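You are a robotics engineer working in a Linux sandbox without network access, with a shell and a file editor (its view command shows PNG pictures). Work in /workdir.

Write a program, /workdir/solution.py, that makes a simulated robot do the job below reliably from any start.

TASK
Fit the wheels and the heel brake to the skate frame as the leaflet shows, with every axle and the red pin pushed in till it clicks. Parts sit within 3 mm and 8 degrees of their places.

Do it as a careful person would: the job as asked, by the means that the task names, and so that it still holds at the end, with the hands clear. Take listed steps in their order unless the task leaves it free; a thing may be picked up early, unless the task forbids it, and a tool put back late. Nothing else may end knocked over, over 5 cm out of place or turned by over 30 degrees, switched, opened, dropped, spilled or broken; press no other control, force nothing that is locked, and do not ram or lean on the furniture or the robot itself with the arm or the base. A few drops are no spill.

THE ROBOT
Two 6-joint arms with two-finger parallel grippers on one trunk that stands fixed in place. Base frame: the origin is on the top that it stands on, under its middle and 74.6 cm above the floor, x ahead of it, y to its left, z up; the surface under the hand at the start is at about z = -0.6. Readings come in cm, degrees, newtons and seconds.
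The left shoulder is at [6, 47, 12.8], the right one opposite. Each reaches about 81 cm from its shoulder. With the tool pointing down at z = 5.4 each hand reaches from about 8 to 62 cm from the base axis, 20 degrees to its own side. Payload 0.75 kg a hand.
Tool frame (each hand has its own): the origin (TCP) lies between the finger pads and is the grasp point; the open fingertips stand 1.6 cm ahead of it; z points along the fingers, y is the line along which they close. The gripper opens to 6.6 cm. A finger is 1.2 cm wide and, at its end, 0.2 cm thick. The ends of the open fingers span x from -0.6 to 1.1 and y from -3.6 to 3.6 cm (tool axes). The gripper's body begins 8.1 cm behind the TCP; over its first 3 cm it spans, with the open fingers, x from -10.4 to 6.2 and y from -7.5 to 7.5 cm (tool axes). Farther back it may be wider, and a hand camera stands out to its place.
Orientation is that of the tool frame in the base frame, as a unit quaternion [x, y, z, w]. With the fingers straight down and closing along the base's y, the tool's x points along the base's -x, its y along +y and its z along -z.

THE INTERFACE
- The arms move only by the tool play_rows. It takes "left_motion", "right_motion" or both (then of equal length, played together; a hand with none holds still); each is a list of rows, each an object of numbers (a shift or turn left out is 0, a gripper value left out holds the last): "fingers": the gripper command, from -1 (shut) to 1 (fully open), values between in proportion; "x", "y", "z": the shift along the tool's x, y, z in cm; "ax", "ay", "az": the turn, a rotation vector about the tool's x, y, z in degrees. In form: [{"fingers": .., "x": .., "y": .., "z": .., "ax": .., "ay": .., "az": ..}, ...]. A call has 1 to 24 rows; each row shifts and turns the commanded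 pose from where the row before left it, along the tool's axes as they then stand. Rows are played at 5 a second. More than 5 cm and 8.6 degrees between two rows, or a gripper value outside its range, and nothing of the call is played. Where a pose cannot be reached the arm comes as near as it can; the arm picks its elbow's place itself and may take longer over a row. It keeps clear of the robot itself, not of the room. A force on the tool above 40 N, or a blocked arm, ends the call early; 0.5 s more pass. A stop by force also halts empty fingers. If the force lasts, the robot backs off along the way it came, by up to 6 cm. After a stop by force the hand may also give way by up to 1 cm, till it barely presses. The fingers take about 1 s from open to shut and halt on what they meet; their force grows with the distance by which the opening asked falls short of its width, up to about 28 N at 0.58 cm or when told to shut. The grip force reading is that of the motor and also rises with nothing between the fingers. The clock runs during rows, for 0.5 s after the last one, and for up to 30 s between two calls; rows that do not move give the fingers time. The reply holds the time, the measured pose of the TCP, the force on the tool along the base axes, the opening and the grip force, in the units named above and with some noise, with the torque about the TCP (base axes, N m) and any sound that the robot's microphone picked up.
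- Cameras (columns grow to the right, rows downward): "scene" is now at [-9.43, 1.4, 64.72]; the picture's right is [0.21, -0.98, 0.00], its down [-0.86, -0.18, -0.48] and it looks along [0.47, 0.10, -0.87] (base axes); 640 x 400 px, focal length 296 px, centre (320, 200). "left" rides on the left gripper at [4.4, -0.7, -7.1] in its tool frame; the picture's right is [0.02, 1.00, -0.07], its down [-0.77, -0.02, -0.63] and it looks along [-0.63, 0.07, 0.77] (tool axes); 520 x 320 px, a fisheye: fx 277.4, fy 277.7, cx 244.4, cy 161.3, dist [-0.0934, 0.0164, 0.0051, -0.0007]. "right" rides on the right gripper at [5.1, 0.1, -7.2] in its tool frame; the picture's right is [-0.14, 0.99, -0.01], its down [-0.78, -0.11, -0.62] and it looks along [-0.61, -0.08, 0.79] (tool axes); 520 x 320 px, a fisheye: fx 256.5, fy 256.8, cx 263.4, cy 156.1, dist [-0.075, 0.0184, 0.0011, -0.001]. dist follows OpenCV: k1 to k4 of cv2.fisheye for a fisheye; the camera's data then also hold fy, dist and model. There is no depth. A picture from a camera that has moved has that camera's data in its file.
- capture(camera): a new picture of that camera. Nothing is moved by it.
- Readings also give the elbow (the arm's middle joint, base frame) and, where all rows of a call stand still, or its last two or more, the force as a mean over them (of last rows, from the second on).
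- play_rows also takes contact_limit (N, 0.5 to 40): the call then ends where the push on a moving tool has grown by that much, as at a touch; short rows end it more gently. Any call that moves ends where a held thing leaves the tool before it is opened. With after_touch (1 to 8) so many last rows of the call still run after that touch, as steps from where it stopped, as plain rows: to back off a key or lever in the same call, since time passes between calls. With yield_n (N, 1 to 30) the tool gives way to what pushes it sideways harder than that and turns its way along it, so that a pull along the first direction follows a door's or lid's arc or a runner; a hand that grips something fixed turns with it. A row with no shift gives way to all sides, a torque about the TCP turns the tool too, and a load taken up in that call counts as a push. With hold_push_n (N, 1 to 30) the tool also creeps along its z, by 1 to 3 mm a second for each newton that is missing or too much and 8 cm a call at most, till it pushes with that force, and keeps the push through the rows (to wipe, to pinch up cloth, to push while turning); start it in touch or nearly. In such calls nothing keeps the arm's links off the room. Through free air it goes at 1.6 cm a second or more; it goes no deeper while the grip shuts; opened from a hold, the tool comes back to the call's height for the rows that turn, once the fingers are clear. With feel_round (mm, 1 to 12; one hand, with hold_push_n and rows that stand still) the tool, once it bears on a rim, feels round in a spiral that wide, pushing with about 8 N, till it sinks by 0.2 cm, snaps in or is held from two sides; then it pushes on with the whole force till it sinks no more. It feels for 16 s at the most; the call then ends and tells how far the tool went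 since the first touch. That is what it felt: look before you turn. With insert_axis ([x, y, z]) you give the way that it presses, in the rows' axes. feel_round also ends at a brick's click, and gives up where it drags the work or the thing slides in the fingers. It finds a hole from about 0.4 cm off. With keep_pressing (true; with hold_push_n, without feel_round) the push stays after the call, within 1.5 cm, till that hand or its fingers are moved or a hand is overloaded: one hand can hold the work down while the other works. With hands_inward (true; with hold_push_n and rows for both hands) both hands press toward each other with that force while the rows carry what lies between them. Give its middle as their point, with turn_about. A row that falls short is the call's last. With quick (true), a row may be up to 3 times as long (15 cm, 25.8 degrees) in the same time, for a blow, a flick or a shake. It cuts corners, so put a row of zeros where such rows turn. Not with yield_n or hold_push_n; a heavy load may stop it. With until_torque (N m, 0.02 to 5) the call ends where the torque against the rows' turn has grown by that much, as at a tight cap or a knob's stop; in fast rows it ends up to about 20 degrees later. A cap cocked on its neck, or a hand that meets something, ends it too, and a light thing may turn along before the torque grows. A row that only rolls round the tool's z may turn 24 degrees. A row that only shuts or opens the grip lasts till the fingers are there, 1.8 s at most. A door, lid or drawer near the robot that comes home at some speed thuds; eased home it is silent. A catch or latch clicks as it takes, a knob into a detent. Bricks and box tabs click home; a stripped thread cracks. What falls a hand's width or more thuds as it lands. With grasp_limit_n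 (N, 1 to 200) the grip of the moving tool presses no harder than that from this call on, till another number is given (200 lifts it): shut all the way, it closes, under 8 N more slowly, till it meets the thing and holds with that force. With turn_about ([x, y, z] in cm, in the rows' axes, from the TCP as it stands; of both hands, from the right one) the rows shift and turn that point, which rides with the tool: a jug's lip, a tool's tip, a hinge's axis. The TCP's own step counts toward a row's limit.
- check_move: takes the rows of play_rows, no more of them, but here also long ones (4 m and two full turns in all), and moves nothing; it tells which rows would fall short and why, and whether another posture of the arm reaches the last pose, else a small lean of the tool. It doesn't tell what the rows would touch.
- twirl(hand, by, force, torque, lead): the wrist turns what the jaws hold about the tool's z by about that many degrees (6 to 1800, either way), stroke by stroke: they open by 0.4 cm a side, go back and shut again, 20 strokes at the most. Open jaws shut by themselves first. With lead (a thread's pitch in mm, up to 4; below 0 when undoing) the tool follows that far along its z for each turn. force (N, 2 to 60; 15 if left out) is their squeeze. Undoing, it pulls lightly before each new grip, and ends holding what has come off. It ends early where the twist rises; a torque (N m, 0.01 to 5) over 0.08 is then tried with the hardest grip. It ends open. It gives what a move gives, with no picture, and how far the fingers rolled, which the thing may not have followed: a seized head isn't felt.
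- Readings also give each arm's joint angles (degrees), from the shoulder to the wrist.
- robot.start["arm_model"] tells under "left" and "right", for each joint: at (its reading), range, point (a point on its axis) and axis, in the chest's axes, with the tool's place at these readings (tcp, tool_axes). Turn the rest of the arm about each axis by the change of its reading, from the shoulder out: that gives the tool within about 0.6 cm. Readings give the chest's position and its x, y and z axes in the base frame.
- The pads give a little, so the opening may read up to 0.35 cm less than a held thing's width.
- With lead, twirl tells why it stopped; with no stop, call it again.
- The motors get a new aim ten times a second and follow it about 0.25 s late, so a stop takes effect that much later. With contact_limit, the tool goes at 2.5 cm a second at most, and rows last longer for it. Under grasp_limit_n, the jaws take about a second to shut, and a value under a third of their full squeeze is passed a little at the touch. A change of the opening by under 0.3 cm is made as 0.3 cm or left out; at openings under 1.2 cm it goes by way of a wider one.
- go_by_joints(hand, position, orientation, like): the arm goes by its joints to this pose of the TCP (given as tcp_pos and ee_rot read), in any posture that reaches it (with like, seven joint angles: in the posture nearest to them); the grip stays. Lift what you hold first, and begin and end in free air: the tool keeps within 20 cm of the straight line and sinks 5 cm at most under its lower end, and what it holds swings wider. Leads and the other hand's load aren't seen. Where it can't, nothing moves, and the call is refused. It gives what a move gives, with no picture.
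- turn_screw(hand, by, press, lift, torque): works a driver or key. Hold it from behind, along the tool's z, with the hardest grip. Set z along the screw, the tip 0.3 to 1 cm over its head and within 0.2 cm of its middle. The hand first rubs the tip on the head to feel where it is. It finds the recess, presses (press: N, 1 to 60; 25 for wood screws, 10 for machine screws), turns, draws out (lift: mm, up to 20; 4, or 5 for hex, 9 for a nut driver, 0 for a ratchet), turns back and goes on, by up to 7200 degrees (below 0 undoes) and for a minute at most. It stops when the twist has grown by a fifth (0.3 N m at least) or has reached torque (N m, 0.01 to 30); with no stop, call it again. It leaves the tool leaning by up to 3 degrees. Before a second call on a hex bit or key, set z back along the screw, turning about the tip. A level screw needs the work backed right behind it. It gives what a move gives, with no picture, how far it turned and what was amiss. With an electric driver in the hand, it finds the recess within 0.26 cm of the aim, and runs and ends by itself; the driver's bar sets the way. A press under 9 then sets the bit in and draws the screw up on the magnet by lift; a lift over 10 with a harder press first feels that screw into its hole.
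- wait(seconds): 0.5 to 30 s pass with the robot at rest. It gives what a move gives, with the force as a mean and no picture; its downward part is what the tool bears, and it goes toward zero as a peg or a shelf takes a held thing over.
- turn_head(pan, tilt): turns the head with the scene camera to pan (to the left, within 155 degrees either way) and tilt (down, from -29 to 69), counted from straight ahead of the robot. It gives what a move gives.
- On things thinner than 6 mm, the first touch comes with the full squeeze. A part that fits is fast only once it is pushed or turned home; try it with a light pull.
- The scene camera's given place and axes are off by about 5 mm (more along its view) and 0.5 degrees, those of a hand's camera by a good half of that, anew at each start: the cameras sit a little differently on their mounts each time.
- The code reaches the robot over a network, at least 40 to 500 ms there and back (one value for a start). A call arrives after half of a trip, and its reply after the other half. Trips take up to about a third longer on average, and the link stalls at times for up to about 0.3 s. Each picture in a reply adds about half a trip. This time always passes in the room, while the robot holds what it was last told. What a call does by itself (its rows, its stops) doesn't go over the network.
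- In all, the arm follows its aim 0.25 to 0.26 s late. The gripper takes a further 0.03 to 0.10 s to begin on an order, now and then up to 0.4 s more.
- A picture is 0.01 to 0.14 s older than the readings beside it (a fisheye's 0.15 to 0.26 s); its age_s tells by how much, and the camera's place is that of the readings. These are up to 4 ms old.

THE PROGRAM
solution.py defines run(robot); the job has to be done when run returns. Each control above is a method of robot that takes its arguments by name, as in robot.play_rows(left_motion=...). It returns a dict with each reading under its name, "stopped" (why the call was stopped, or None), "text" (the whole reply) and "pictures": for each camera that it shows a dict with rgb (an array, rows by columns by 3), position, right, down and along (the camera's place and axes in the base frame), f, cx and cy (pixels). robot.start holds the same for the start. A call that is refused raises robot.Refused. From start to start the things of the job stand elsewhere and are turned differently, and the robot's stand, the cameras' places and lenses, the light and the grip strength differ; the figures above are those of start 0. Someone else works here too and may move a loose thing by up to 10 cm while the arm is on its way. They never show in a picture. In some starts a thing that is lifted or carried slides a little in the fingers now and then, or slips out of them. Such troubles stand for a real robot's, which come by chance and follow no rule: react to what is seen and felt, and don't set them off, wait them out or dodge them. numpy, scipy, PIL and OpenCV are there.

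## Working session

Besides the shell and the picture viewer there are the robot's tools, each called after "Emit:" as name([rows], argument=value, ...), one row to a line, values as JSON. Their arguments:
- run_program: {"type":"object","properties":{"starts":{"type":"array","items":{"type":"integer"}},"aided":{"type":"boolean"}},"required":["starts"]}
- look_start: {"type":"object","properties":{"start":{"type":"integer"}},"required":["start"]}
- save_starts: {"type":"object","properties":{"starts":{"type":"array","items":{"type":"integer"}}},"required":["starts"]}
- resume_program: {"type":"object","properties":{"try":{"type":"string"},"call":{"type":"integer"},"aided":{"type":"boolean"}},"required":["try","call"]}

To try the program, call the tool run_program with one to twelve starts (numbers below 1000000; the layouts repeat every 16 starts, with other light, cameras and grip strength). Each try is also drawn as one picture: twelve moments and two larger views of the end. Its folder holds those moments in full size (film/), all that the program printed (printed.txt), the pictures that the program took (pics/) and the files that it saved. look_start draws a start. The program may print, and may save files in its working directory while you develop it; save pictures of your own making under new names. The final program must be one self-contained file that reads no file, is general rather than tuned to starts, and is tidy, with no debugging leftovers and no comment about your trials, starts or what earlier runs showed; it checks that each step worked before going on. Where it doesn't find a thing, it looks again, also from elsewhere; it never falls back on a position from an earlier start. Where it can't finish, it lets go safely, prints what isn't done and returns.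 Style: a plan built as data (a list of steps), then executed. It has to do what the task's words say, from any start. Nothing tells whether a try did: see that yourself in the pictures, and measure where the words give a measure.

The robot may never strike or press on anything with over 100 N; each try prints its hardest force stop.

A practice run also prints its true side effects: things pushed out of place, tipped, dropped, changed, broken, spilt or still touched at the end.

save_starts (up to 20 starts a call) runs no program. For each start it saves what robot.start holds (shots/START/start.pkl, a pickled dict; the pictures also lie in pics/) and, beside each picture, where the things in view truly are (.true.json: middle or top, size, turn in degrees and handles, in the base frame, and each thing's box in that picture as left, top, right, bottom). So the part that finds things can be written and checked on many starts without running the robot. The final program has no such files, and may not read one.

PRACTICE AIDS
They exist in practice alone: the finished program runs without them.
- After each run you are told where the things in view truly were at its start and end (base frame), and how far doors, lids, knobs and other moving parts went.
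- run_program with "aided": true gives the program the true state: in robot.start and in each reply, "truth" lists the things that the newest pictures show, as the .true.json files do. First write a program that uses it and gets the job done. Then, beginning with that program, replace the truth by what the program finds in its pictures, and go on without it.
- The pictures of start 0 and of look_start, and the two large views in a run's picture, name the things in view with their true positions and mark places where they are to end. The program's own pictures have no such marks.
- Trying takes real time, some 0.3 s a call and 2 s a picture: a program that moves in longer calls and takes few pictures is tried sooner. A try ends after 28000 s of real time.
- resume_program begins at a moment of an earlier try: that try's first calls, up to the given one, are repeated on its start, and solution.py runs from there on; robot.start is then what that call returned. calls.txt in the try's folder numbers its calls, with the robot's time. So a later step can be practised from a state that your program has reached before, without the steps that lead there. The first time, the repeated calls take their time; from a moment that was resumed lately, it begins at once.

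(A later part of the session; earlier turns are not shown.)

View /tmp/m0.png

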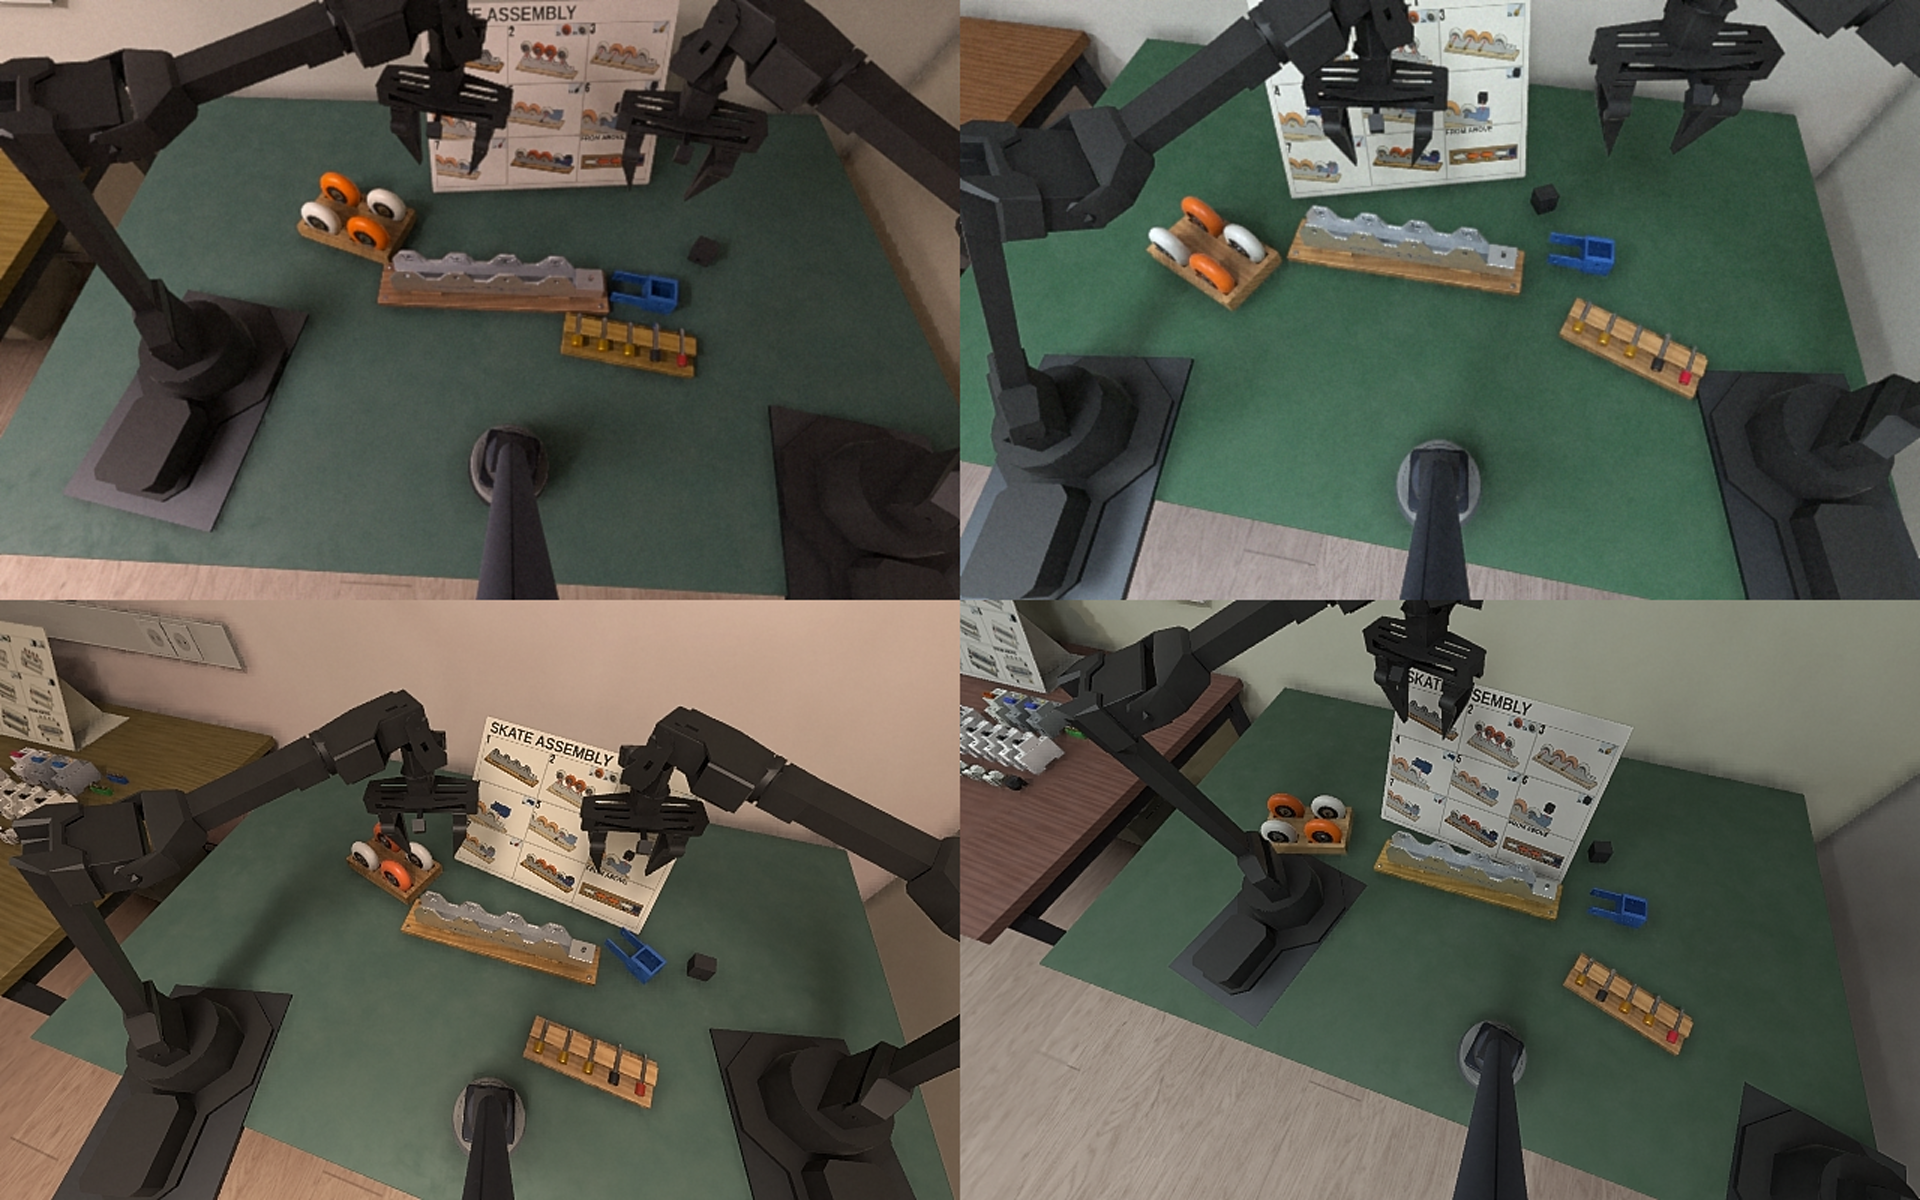

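View /tmp/m1.png

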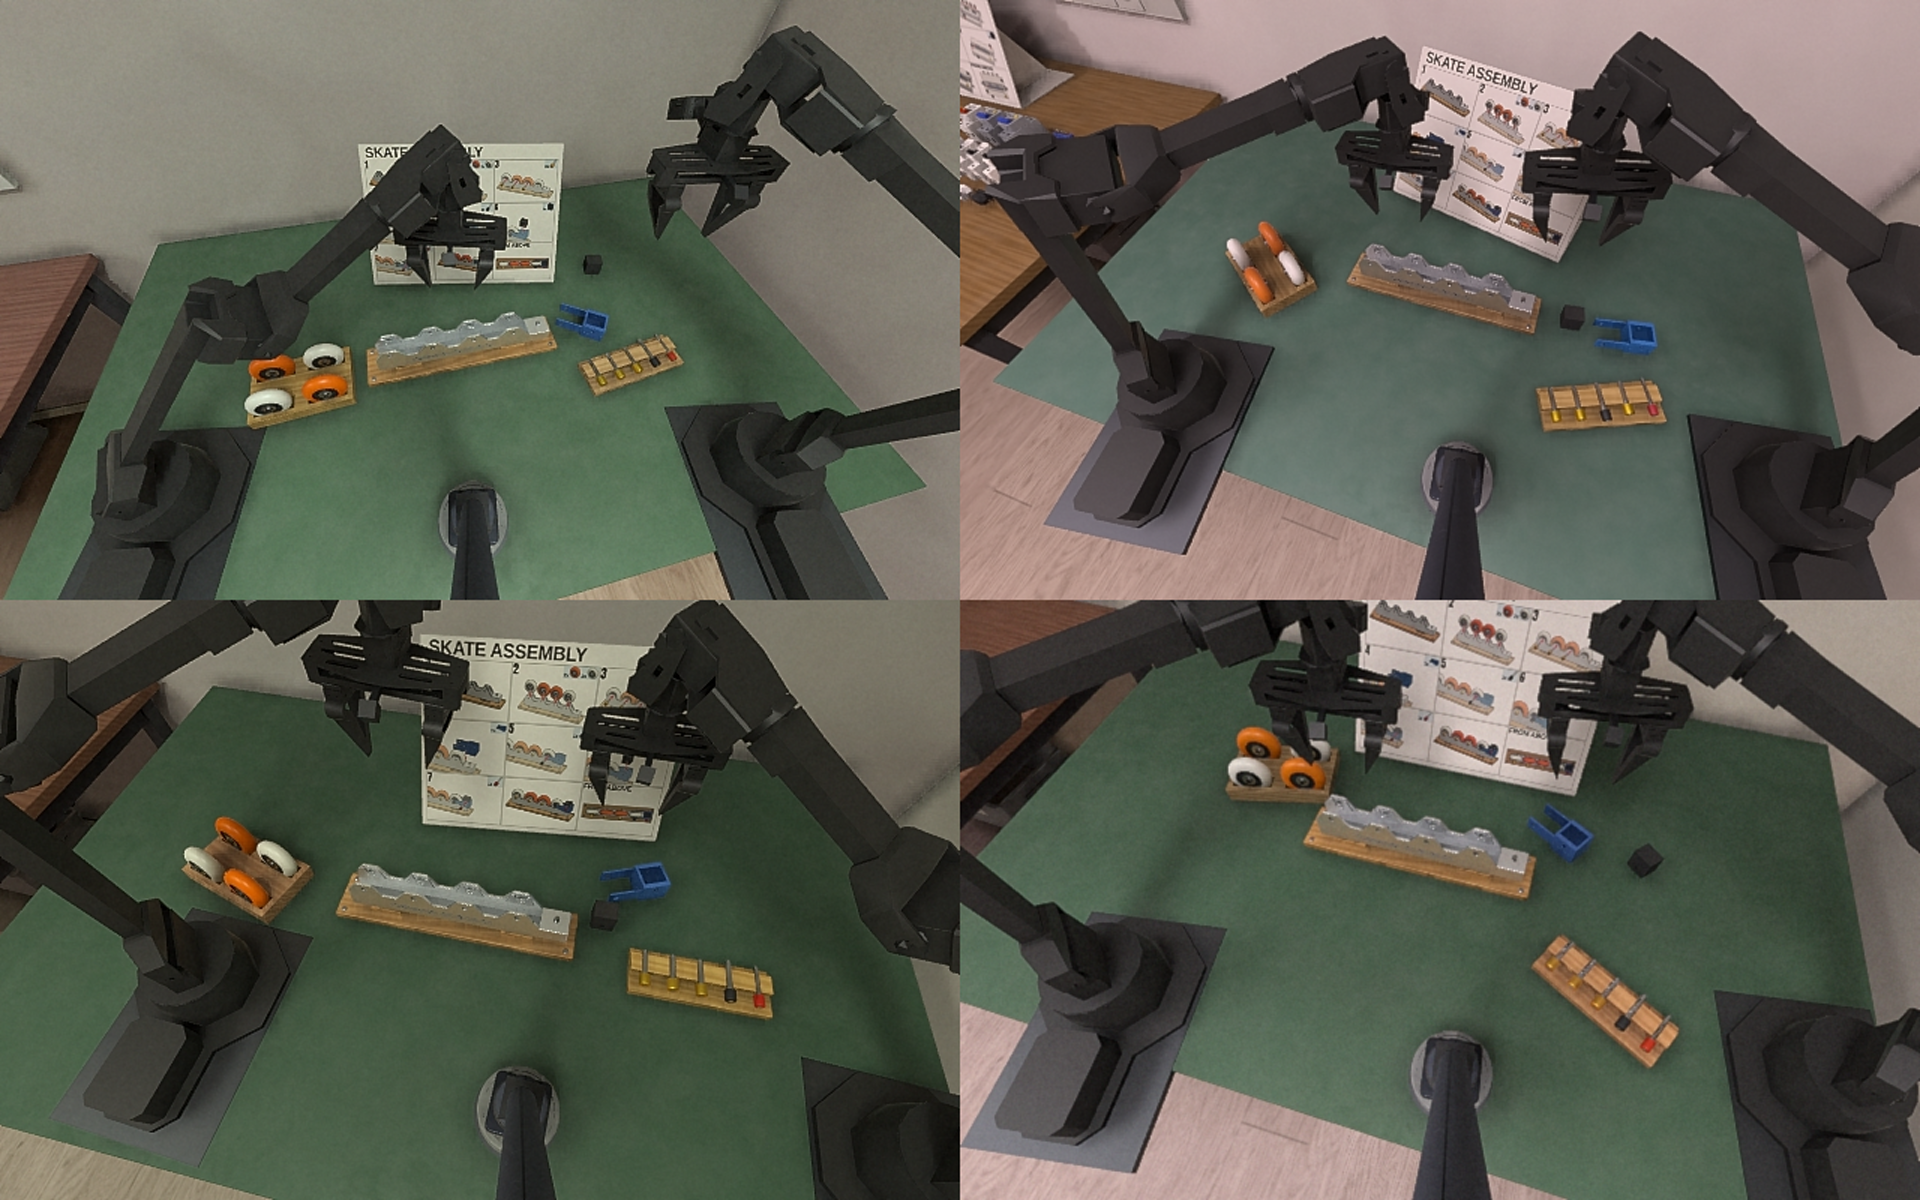

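View /tmp/m2.png

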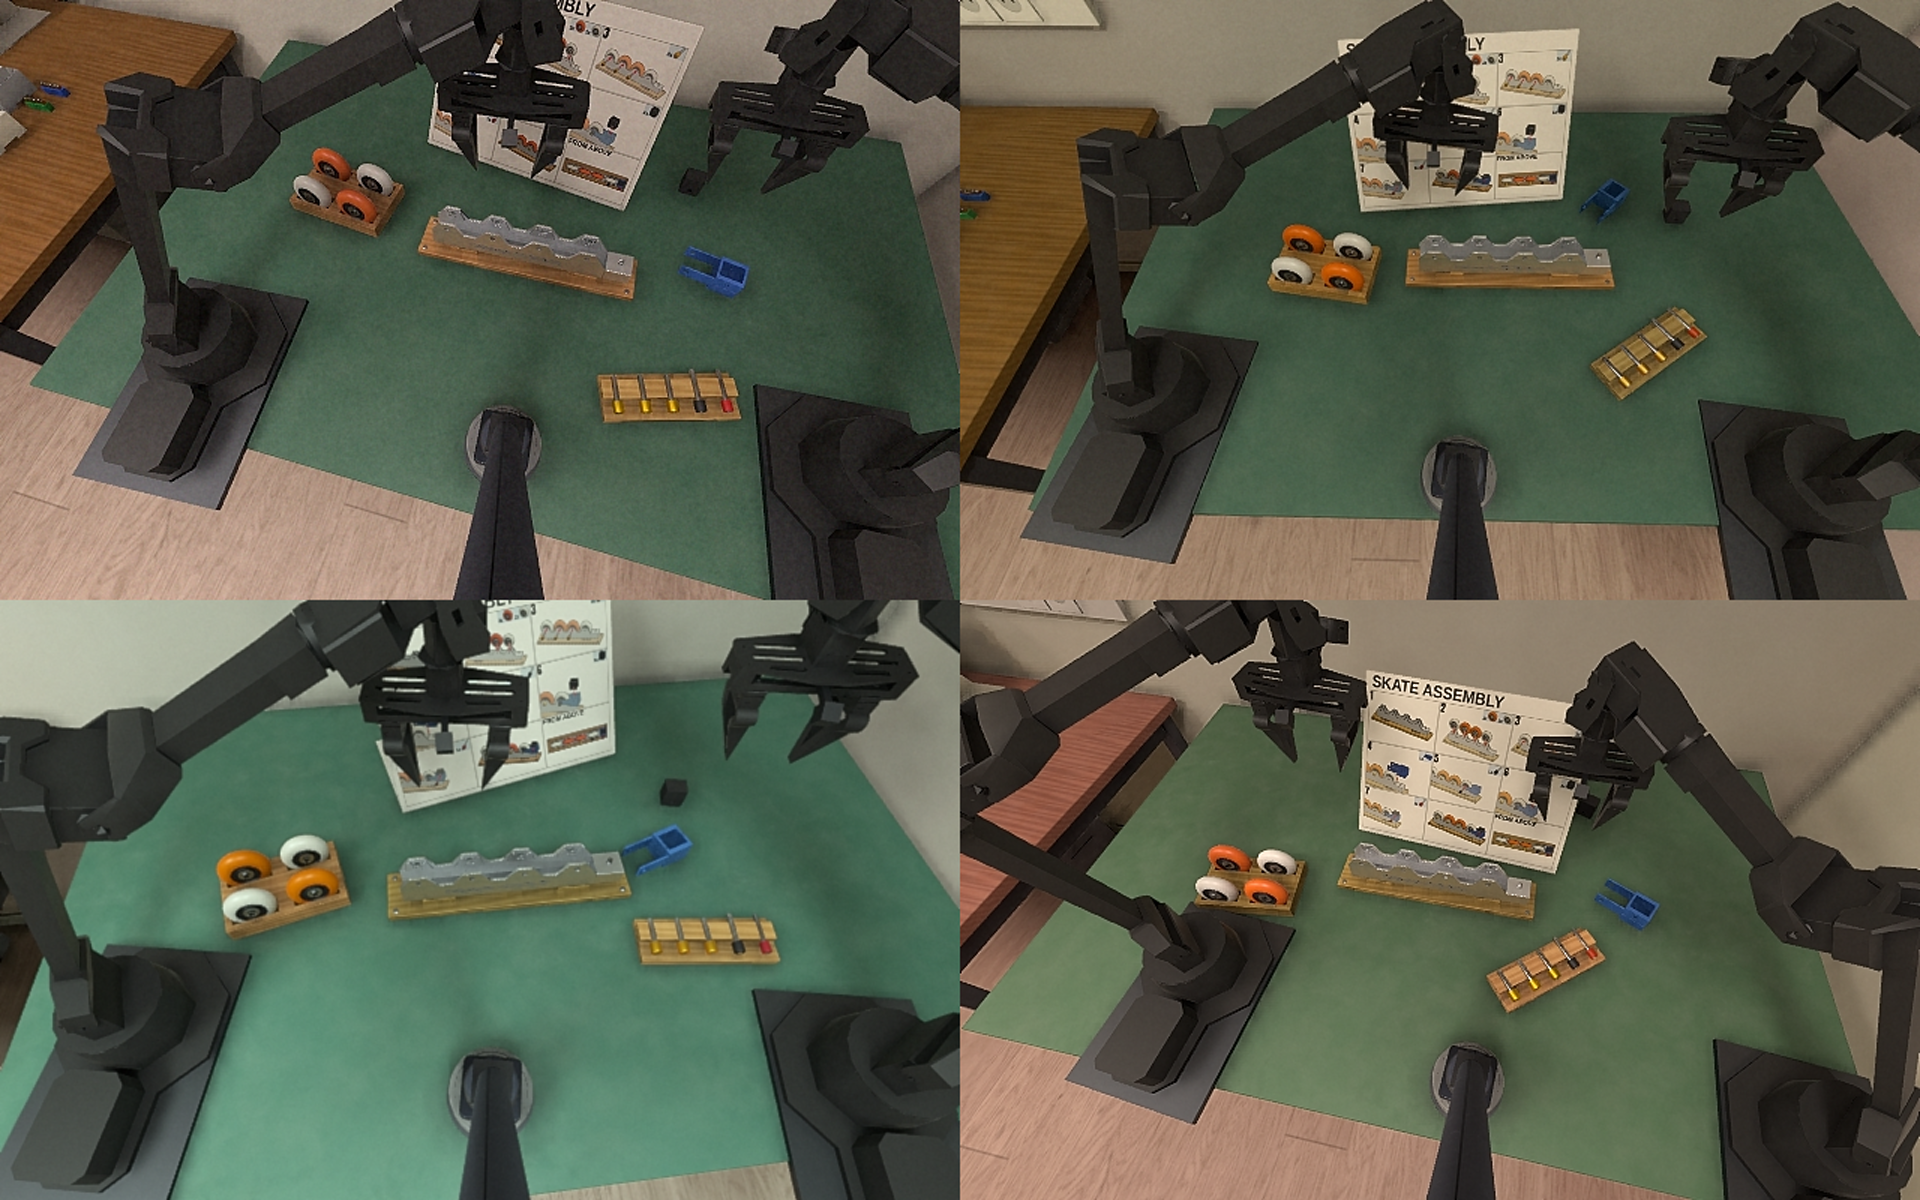

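View /tmp/m3.png

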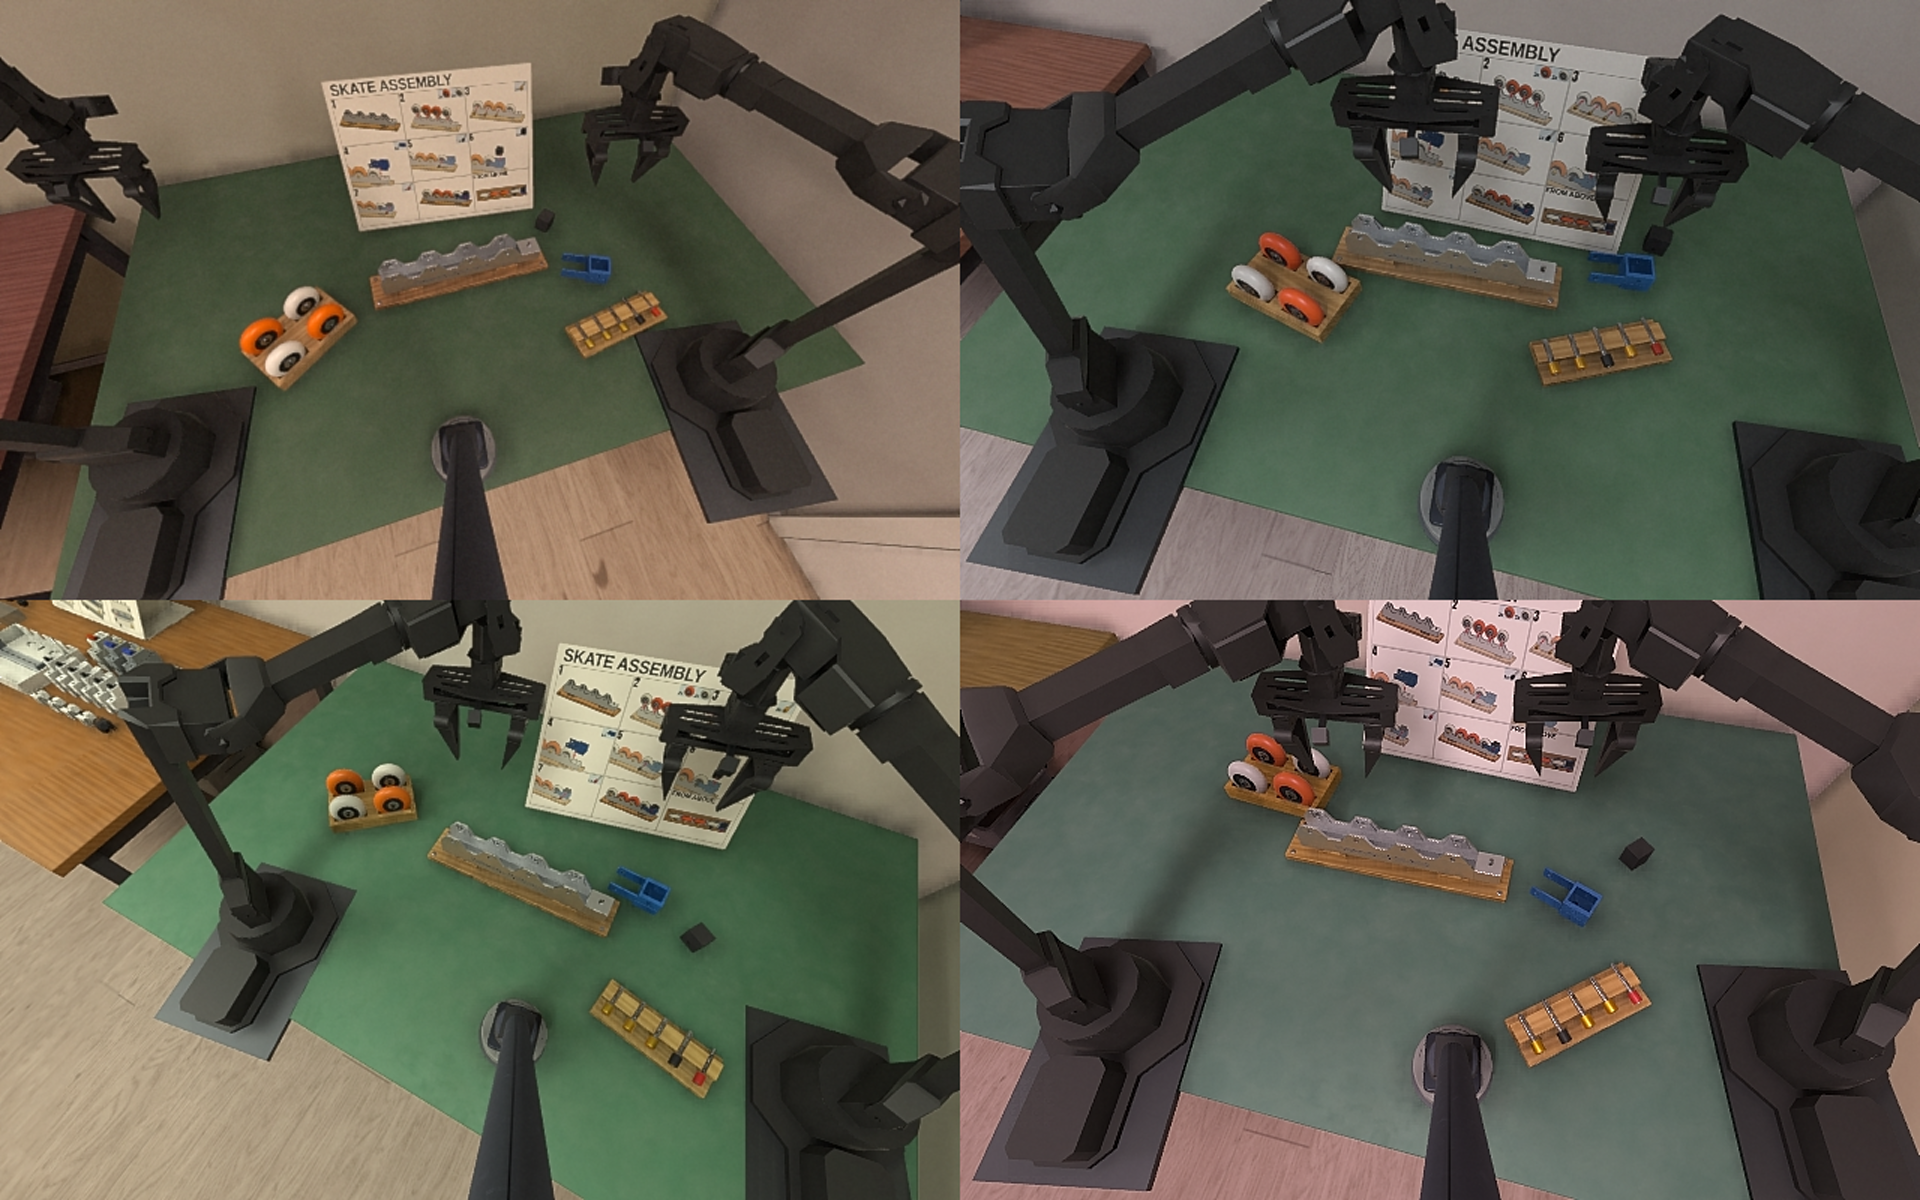

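Emit:
look_start(start=3)

```text
time_s: 0.0
left_tcp_pos: [29.97, 29.28, 32.1]
left_ee_rot: [0.001, 1.0, 0.006, -0.008]
left_force: [0.7, -0.6, 0.2]
left_ft_torque: [-0.03, 0.01, 0.02]
left_finger_gap: 6.6
left_gripper_force: 0.0
left_joint angles: [36.5, -8.4, 0.0, 81.4, 0.0, 108.1, 36.3]
left_elbow: [7.2, 46.1, 43.4]
right_tcp_pos: [39.41, -46.97, 20.15]
right_ee_rot: [-0.001, 1.0, -0.001, -0.011]
right_force: [-0.4, -0.3, -0.6]
right_ft_torque: [0.0, -0.03, 0.01]
right_finger_gap: 6.6
right_gripper_force: 0.2
right_joint angles: [0.1, -3.7, 0.0, 99.5, -0.1, 85.5, 0.0]
right_elbow: [9.99, -47.01, 43.11]
chest position: [0.02, -0.0, 12.8]
chest axes: [[1.0, 0.0, 0.0], [0.0, 1.0, 0.0], [0.0, 0.0, 1.0]]
head pan, tilt: [29.7, 60.8]
pictures: runs/002_start3/pics/000_scene.png, runs/002_start3/pics/000_right.png, runs/002_start3/pics/000_left.png
```

```bash
mkdir -p /workdir/dev; cd /workdir; cat > dev/base0.py <<'EOF'
import numpy as np, pickle, os, time
from scipy.spatial.transform import Rotation as Rot

def pose(R, p):
    T = np.eye(4); T[:3, :3] = R; T[:3, 3] = p; return T
def rot(v):
    return Rot.from_rotvec(np.radians(v)).as_matrix()
DOWN = np.diag([-1., 1., -1.])
def tool_rot(yaw=0, pitch=0, roll=0):
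    return rot([0, 0, yaw]) @ rot([roll, 0, 0]) @ rot([0, -pitch, 0]) @ DOWN

class Rig:
    def __init__(s, robot):
        s.robot = robot; s.last = robot.start; s.log = [('start', {}, robot.start)]
        s.cmd = {h: s.meas(h) for h in ('left', 'right')}
        s.cam = {}
        for h in ('left', 'right'):
            if h in robot.start['pictures']:
                p = robot.start['pictures'][h]
                s.cam[h] = np.linalg.inv(s.meas(h)) @ pose(np.c_[p['right'], p['down'], p['along']], p['position'])
    def meas(s, h):
        return pose(Rot.from_quat(s.last[h + '_ee_rot']).as_matrix(), s.last[h + '_tcp_pos'])
    def call(s, name, **kw):
        t = time.time()
        r = getattr(s.robot, name)(**kw)
        s.log.append((name, kw, r, {h: s.cmd[h].copy() for h in s.cmd}))
        if 'left_tcp_pos' in r: s.last = r
        print(len(s.log) - 1, name, 'real %.1f' % (time.time() - t), 't', r.get('time_s'), 'stopped', r.get('stopped'), list(r.get('pictures', {})))
        return r
    def rows(s, A, B, step=3.0, ang=6.0, n=None):
        dv = Rot.from_matrix(A[:3, :3].T @ B[:3, :3]).as_rotvec()
        n = n or max(1, int(np.ceil(max(np.linalg.norm(B[:3, 3] - A[:3, 3]) / step, np.degrees(np.linalg.norm(dv)) / ang))))
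        out = []; R = A[:3, :3]; d = (B[:3, 3] - A[:3, 3]) / n; w = np.degrees(dv) / n
        for i in range(n):
            l = R.T @ d
            out.append(dict(x=float(l[0]), y=float(l[1]), z=float(l[2]), ax=float(w[0]), ay=float(w[1]), az=float(w[2])))
            R = R @ rot(w)
        return out
    def go(s, h, T, step=3.0, fingers=None, **kw):
        rows = s.rows(s.cmd[h], T, step)
        if fingers is not None: rows[0]['fingers'] = fingers
        s.cmd[h] = T.copy()
        for i in range(0, len(rows), 24):
            r = s.call('play_rows', **{h + '_motion': rows[i:i + 24]}, **kw)
        s.err(h)
        return r
    def err(s, h):
        M = s.meas(h); T = s.cmd[h]
        print('   ', h, 'err', np.round(M[:3, 3] - T[:3, 3], 2), np.round(np.degrees(Rot.from_matrix(M[:3, :3] @ T[:3, :3].T).as_rotvec()), 2), 'F', s.last[h + '_force'], 'q', s.last[h + '_joint angles'], 'gap', s.last[h + '_finger_gap'])
    def view(s, h, target, dist, R):
        C = s.cam[h]
        p = np.array(target, float) - R @ (C[:3, 3] + dist * C[:3, 2])
        s.go(h, pose(R, p))
        return s.call('capture', camera=h)
    def save(s):
        pickle.dump(s.log, open('log.pkl', 'wb'))
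EOF
cat > dev/e1.py <<'EOF'

def run(robot):
    g = Rig(robot)
    try:
        r = g.call('play_rows', right_motion=[{}]); g.err('right'); print(r['text']); print(r.keys())
        g.call('play_rows', right_motion=[{'x': 0.0}]); g.err('right')
        g.call('play_rows', right_motion=[{'x': 0.01}]); g.err('right')
        g.go('left', pose(tool_rot(), [25, 45, 25]))
        n = np.array([np.cos(np.radians(15)), np.sin(np.radians(15)), 0]); u = np.array([-n[1], n[0], 0])
        c = np.array([61.5, 5.3, 0])
        for z, back in ((19, -1.0), (12, -4.0), (5, -7.0)):
            for a in (-13, 0, 13):
                r = g.view('right', c + n * back + u * a + [0, 0, z], 17, tool_rot(15, 20))
        print(r['text']); print(r.keys())
        g.go('right', pose(tool_rot(), [25, -10, 22]))
        for y in (-6, 2, 10):
            g.view('right', [32, y, 5], 18, tool_rot(10, 10))
        g.view('right', [32, 0, 5], 18, tool_rot(10, -30))
        g.view('right', [31.6, -16.8, 2], 16, tool_rot(0, -30))
        g.view('right', [31.6, -16.8, 2], 16, tool_rot(0, 10))
        g.view('right', [42, -26.9, 2], 16, tool_rot(0, 0))
        g.view('right', [22.4, -17, 1.4], 14, tool_rot(0, 0))
        g.view('right', [22.4, -17, 1.4], 15, tool_rot(0, -30))
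        g.go('right', pose(tool_rot(), [25, -45, 25]))
        g.view('left', [35.9, 34.3, 4], 20, tool_rot(-9, 0))
        g.view('left', [35.9, 34.3, 4], 20, tool_rot(-99, 0))
        g.view('left', [33, 15, 5], 18, tool_rot(-90, 0))
        g.view('left', [33, 15, 5], 16, tool_rot(0, 0))
        g.go('left', pose(tool_rot(), [25, 45, 25]))
        r = g.call('turn_head', pan=0, tilt=58); print(r['text'])
        r = g.call('capture', camera='scene')
    finally:
        g.save()
EOF
cat dev/base0.py dev/e1.py > solution.py
```

```text
(no output)
```

Emit:
run_program(starts=[0], aided=true)

```text
start 0: the program ran to its end; ended at 67 s after 53 calls; force stops 0; side effects: none; picture: runs/003_start0/film.png
truly, at the start (base frame, cm): white wheel middle [38.5, 29.1, 3.6], turned 81.0 degrees; orange wheel middle [31.8, 30.2, 3.8], turned 81.0 degrees; orange wheel middle [40.0, 38.3, 3.8], turned -100.0 degrees; white wheel middle [33.3, 39.4, 3.6], turned 81.0 degrees; brake holder middle [31.6, -16.8, 1.2], turned -91.0 degrees; brake pad middle [42.0, -26.9, 1.3], turned -109.0 degrees; gold axle middle [22.4, -7.1, 1.4], turned -90.0 degrees; gold axle middle [22.4, -11.1, 1.4], turned -90.0 degrees; gold axle middle [22.4, -15.1, 1.4], turned -90.0 degrees; black axle middle [22.8, -19.1, 1.4], turned -90.0 degrees; red pin middle [22.8, -23.1, 1.3], turned -90.0 degrees; axle rest middle [22.2, -15.1, 0.4], turned -90.0 degrees; wheel rack middle [35.9, 34.3, 0.7], turned -99.0 degrees; skate leaflet middle [61.5, 5.3, 12.7], turned -75.0 degrees
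truly, at the end (base frame, cm): white wheel middle [38.5, 29.1, 3.6], turned 81.0 degrees; orange wheel middle [31.8, 30.2, 3.8], turned 81.0 degrees; orange wheel middle [40.0, 38.3, 3.8], turned -100.0 degrees; white wheel middle [33.3, 39.4, 3.6], turned 81.0 degrees; brake holder middle [31.6, -16.8, 1.2], turned -91.0 degrees; brake pad middle [42.0, -26.9, 1.3], turned -109.0 degrees; gold axle middle [22.4, -7.1, 1.4], turned -90.0 degrees; gold axle middle [22.4, -11.1, 1.4], turned -90.0 degrees; gold axle middle [22.4, -15.1, 1.4], turned -90.0 degrees; black axle middle [22.8, -19.1, 1.4], turned -90.0 degrees; red pin middle [22.8, -23.1, 1.3], turned -90.0 degrees; wheel rack middle [35.9, 34.3, 0.7], turned -99.0 degrees
ight']
38 play_rows real 0.7 t 44.2 stopped None []
    right err [ -0.88 -26.64   4.67] [-0.23  6.3  -5.04] F [4.2, -0.6, 1.2] q [17.0, -37.1, 0.0, 147.7, 2.0, 75.5, 21.4] gap 6.59
39 capture real 0.5 t None stopped None ['right']
40 play_rows real 0.7 t 46.2 stopped None []
    right err [ -1.03 -26.61   4.06] [-0.44  6.5  -4.75] F [-4.5, -0.2, -0.7] q [8.0, -10.2, 0.0, 131.9, 7.0, 94.2, 11.2] gap 6.59
41 capture real 0.5 t None stopped None ['right']
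42 play_rows real 1.2 t 49.6 stopped None []
    right err [ -1.32 -26.11   3.09] [ 1.61  7.46 -4.82] F [-7.2, 13.6, -7.6] q [-50.8, -6.8, 0.0, 88.1, -4.7, 104.9, -46.9] gap 6.59
43 play_rows real 0.9 t 51.5 stopped None []
    left err [0.05 0.12 0.29] [-0.96 -0.5   0.28] F [0.9, 0.9, 1.8] q [28.3, -17.8, 0.0, 128.5, 0.7, 68.5, 19.2] gap 6.59
44 capture real 0.5 t None stopped None ['left']
45 play_rows real 1.4 t 55.5 stopped None []
    left err [-0.36 -0.28 -0.17] [-0.61  0.54  0.24] F [-5.6, -0.2, -1.1] q [8.6, -6.0, 0.0, 117.7, 0.7, 68.7, -90.4] gap 6.59
46 capture real 0.6 t None stopped None ['left']
47 play_rows real 0.9 t 58.0 stopped None []
    left err [-0.21  0.32  0.12] [-0.08  0.08 -0.32] F [-4.0, 4.9, -1.6] q [43.3, 3.9, 0.0, 106.4, 0.1, 69.8, -47.1] gap 6.59
48 capture real 0.5 t None stopped None ['left']
49 play_rows real 1.5 t 62.2 stopped None []
    left err [0.18 0.39 0.15] [-0.11 -0.23  0.  ] F [-2.9, 6.1, -0.6] q [56.1, 9.1, 0.0, 102.5, -0.1, 68.2, 56.1] gap 6.59
50 capture real 0.6 t None stopped None ['left']
51 play_rows real 1.2 t 65.7 stopped None []
    left err [-0.03 -0.02 -0.46] [-0.69  0.57  0.34] F [-0.7, -1.2, -3.2] q [5.3, -31.5, 0.0, 115.7, 0.7, 96.3, 5.6] gap 6.59
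52 turn_head real 0.4 t 67.0 stopped None []
time_s: 67.0
left_tcp_pos: [24.95, 44.97, 24.56]
left_ee_rot: [-0.002, 1.0, -0.006, -0.005]
left_force: [-0.1, -1.0, -3.9]
left_ft_torque: [0.05, -0.06, 0.1]
left_finger_gap: 6.59
left_gripper_force: 0.1
left_joint angles: [5.3, -31.5, 0.0, 115.7, 0.8, 96.4, 5.5]
left_elbow: [-4.5, 48.01, 41.51]
right_tcp_pos: [23.72, -71.06, 28.13]
right_ee_rot: [0.043, 0.997, 0.017, -0.064]
right_force: [-6.5, 15.2, -7.2]
right_ft_torque: [-0.91, -0.28, -0.21]
right_finger_gap: 6.59
right_gripper_force: 0.0
right_joint angles: [-50.9, -6.7, 0.0, 87.9, -4.3, 105.2, -46.9]
right_elbow: [7.5, -48.91, 43.31]
chest position: [0.0, -0.0, 12.8]
chest axes: [[1.0, 0.0, 0.0], [0.0, 1.0, 0.0], [0.0, 0.0, 1.0]]
head pan, tilt: [0.1, 58.1]
53 capture real 0.4 t None stopped None ['scene']
```

```bash
cd /workdir; ls runs/003_start0 runs/003_start0/pics | head -40; head -c 9000 runs/003_start0/printed.txt | grep -v "^left_\|^chest\|^right_"
```

```text
runs/003_start0:
calls.txt
film
film.png
log.pkl
pics
printed.txt
solution.py

runs/003_start0/pics:
000_left.json
000_left.png
000_right.json
000_right.png
000_scene.json
000_scene.png
007_right.json
007_right.png
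009_right.json
009_right.png
011_right.json
011_right.png
014_right.json
014_right.png
016_right.json
016_right.png
018_right.json
018_right.png
021_right.json
021_right.png
023_right.json
023_right.png
025_right.json
025_right.png
029_right.json
029_right.png
031_right.json
031_right.png
033_right.json
033_right.png
1 play_rows real 0.3 t 0.8 stopped None []
    right err [0.02 0.02 0.  ] [ 0.11  0.   -0.  ] F [0.8, 1.2, 1.9] q [52.5, 19.2, 0.0, 62.8, 0.1, 99.3, 51.9] gap 6.59
time_s: 0.8
right joints allow a turn about the tool's z of: [120.0, -220.0]
head pan, tilt: [12.1, 61.0]
dict_keys(['stopped', 'text', 'time_s', 'left_tcp_pos', 'left_ee_rot', 'left_force', 'left_mean force', 'left_ft_torque', 'left_finger_gap', 'left_gripper_force', 'left_joint angles', 'left_elbow', 'right_tcp_pos', 'right_ee_rot', 'right_force', 'right_mean force', 'right_ft_torque', 'right_finger_gap', 'right_gripper_force', 'right_joint angles', 'right_elbow', "right joints allow a turn about the tool's z of", 'chest position', 'chest axes', 'head pan, tilt', 'truth', 'pictures'])
2 play_rows real 0.3 t 1.7 stopped None []
    right err [0.02 0.02 0.  ] [ 0.11  0.   -0.  ] F [1.5, 2.3, 1.7] q [52.5, 19.2, 0.0, 62.8, 0.1, 99.3, 51.9] gap 6.59
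3 play_rows real 0.3 t 2.7 stopped None []
    right err [0.02 0.02 0.  ] [ 0.11  0.   -0.  ] F [1.2, 1.7, 2.0] q [52.5, 19.2, 0.0, 62.8, 0.1, 99.3, 51.9] gap 6.59
4 play_rows real 1.0 t 5.8 stopped None []
    left err [ 0.11 -0.14 -0.21] [-0.69  0.11  0.  ] F [3.2, -1.3, 2.2] q [5.7, -31.5, 0.0, 115.2, 0.7, 96.4, 5.8] gap 6.59
5 play_rows real 0.8 t 7.7 stopped None []
    right err [-8.29 -1.25  0.13] [-0.85  7.48 -5.16] F [-4.2, -3.3, -0.8] q [43.8, 47.9, 0.0, 14.2, -6.6, 107.0, 31.5] gap 6.59
6 capture real 0.6 t None stopped None ['right']
7 play_rows real 0.4 t 8.9 stopped None []
    right err [ -4.92 -13.84   0.08] [-0.96  7.47 -5.19] F [-2.8, -3.5, -0.5] q [43.8, 47.0, 0.0, 16.0, -6.6, 106.1, 31.6] gap 6.59
8 capture real 0.5 t None stopped None ['right']
9 play_rows real 0.4 t 10.2 stopped None []
    right err [ -1.44 -26.34   0.13] [-0.78  7.14 -5.28] F [-3.2, -3.2, 1.0] q [43.8, 47.7, 0.0, 14.6, -6.7, 106.6, 31.6] gap 6.59
10 capture real 0.6 t None stopped None ['right']
11 play_rows real 1.0 t 13.3 stopped None []
    right err [ -4.49 -26.21  -0.51] [-0.55  7.99 -5.21] F [8.3, 2.6, 0.4] q [15.3, 10.3, 0.0, 91.8, 0.0, 65.7, 5.6] gap 6.59
12 capture real 0.6 t None stopped None ['right']
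13 play_rows real 0.6 t 15.4 stopped None []
    right err [ -3.81 -26.32  -0.08] [-0.67  7.38 -4.78] F [-5.4, -5.1, -1.9] q [32.5, 14.8, 0.0, 84.7, -4.1, 68.6, 23.5] gap 6.59
14 capture real 0.5 t None stopped None ['right']
15 play_rows real 0.7 t 17.5 stopped None []
    right err [ -2.53 -26.15   0.29] [-0.89  7.35 -4.82] F [-7.5, -7.8, -3.0] q [46.5, 28.7, 0.0, 62.4, -7.0, 78.5, 37.1] gap 6.59
16 capture real 0.5 t None stopped None ['right']
17 play_rows real 0.9 t 20.5 stopped None []
    right err [ -5.44 -25.97   0.13] [-0.51  7.65 -5.22] F [6.9, 1.8, 0.2] q [16.0, 7.2, 0.0, 109.0, -0.2, 51.5, 6.4] gap 6.59
18 capture real 0.5 t None stopped None ['right']
19 play_rows real 0.6 t 22.6 stopped None []
    right err [ -4.49 -26.17   0.65] [-0.68  7.5  -4.78] F [-5.4, -4.7, -1.2] q [34.5, 12.1, 0.0, 101.1, -5.3, 55.0, 27.1] gap 6.59
20 capture real 0.5 t None stopped None ['right']
21 play_rows real 0.6 t 24.6 stopped None []
    right err [ -3.32 -26.1    0.71] [-0.88  7.24 -4.82] F [-4.9, -6.9, -0.9] q [49.2, 24.3, 0.0, 82.2, -8.3, 63.4, 42.2] gap 6.59
22 capture real 0.5 t None stopped None ['right']
taken
dict_keys(['stopped', 'text', 'taken', 'truth', 'pictures'])
23 play_rows real 1.1 t 28.0 stopped None []
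    right err [ -3.65 -23.7    3.48] [-0.69  6.19 -4.81] F [2.2, 4.0, 2.1] q [37.5, -25.9, 0.0, 110.3, 3.6, 100.8, 42.8] gap 6.59
24 play_rows real 0.6 t 29.5 stopped None []
    right err [ -4.7  -23.97   3.8 ] [-0.09  6.46 -4.88] F [1.5, -0.7, 2.1] q [52.6, -26.4, 0.0, 131.4, -2.1, 72.0, 48.1] gap 6.59
25 capture real 0.6 t None stopped None ['right']
26 play_rows real 0.5 t 31.1 stopped None []
    right err [ -4.03 -24.53   3.29] [-0.81  6.85 -4.94] F [-1.4, -3.9, -1.9] q [60.9, -12.4, 0.0, 120.5, -2.7, 70.1, 56.7] gap 6.59
27 capture real 0.5 t None stopped None ['right']
28 play_rows real 0.5 t 32.8 stopped None []
    right err [ -3.39 -24.45   3.11] [-1.02  6.72 -5.08] F [-2.0, -6.0, -2.2] q [66.4, 1.6, 0.0, 105.4, -2.9, 71.6, 62.2] gap 6.59
29 capture real 0.5 t None stopped None ['right']
30 play_rows real 0.8 t 35.1 stopped None []
    right err [ -4.   -24.61   2.58] [-1.07  6.22 -4.86] F [-5.4, -3.3, -1.7] q [37.5, 10.5, 0.0, 95.8, 19.0, 104.8, 32.3] gap 6.59
31 capture real 0.6 t None stopped None ['right']
32 play_rows real 0.7 t 37.3 stopped None []
    right err [ -5.9  -23.96   3.  ] [-0.22  7.23 -4.81] F [4.8, 2.0, -0.2] q [12.1, -1.9, 0.0, 121.9, 9.8, 96.1, 14.9] gap 6.59
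33 capture real 0.5 t None stopped None ['right']
34 play_rows real 0.8 t 39.7 stopped None []
    right err [ -5.92 -23.89   3.66] [-0.04  6.79 -4.84] F [4.0, 0.4, 1.2] q [30.5, -36.8, 0.0, 146.9, -2.2, 67.6, 36.1] gap 6.59
35 capture real 0.5 t None stopped None ['right']
36 play_rows real 0.7 t 42.0 stopped None []
    right err [ -7.33 -24.64   2.19] [ 0.11  7.   -5.16] F [-4.3, 1.2, -2.0] q [-7.8, -11.3, 0.0, 129.1, -0.5, 69.3, -2.5] gap 6.59
37 capture real 0.5 t None stopped None ['right']
38 play_rows real 0.7 t 44.2 stopped None []
    right err [ -0.88 -26.64   4.67] [-0.23  6.3  -5.04] F [4.2, -0.6, 1.2] q [17.0, -37.1, 0.0, 147.7, 2.0, 75.5, 21.4] gap 6.59
39 capture real 0.5 t None stopped None ['right']
40 play_rows real 0.7 t 46.2 stopped None []
    right err [ -1.03 -26.61   4.06] [-0.44  6.5  -4.75] F [-4.5, -0.2, -0.7] q [8.0, -10.2, 0.0, 131.9, 7.0, 94.2, 11.2] gap 6.59
41 capture real 0.5 t None stopped None ['right']
42 play_rows real 1.2 t 49.6 stopped None []
    right err [ -1.32 -26.11   3.09] [ 1.61  7.46 -4.82] F [-7.2, 13.6, -7.6] q [-50.8, -6.8, 0.0, 88.1, -4.7, 104.9, -46.9] gap 6.59
43 play_rows real 0.9 t 51.5 stopped None []
    left err [0.05 0.12 0.29] [-0.96 -0.5   0.28] F [0.9, 0.9, 1.8] q [28.3, -17.8, 0.0, 128.5, 0.7, 68.5, 19.2] gap 6.59
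44 capture real 0.5 t None stopped None ['left']
45 play_rows real 1.4 t 55.5 stopped None []
    left err [-0.36 -0.28 -0.17] [-0.61  0.54  0.24] F [-5.6, -0.2, -1.1] q [8.6, -6.0, 0.0, 117.7, 0.7, 68.7, -90.4] gap 6.59
46 capture real 0.6 t None stopped None ['left']
47 play_rows real 0.9 t 58.0 stopped None []
    left err [-0.21  0.32  0.12] [-0.08  0.08 -0.32] F [-4.0, 4.9, -1.6] q [43.3, 3.9, 0.0, 106.4, 0.1, 69.8, -47.1] gap 6.59
48 capture real 0.5 t None stopped None ['left']
49 play_rows real 1.5 t 62.2 stopped None []
    left err [0.18 0.39 0.15] [-0.11 -0.23  0.  ] F [-2.9, 6.1, -0.6] q [56.1, 9.1, 0.0, 102.5, -0.1, 68.2, 56.1] gap 6.59
50 capture real 0.6 t None stopped None ['left']
51 play_rows real 1.2 t 65.7 stopped None []
    left err [-0.03 -0.02 -0.46] [-0.69  0.57  0.34] F [-0.7, -1.2, -3.2] q [5.3, -31.5, 0.0, 115.7, 0.7, 96.3, 5.6] gap 6.59
52 turn_head real 0.4 t 67.0 stopped None []
time_s: 67.0
head pan, tilt: [0.1, 58.1]
53 capture real 0.4 t None stopped None ['scene']
```

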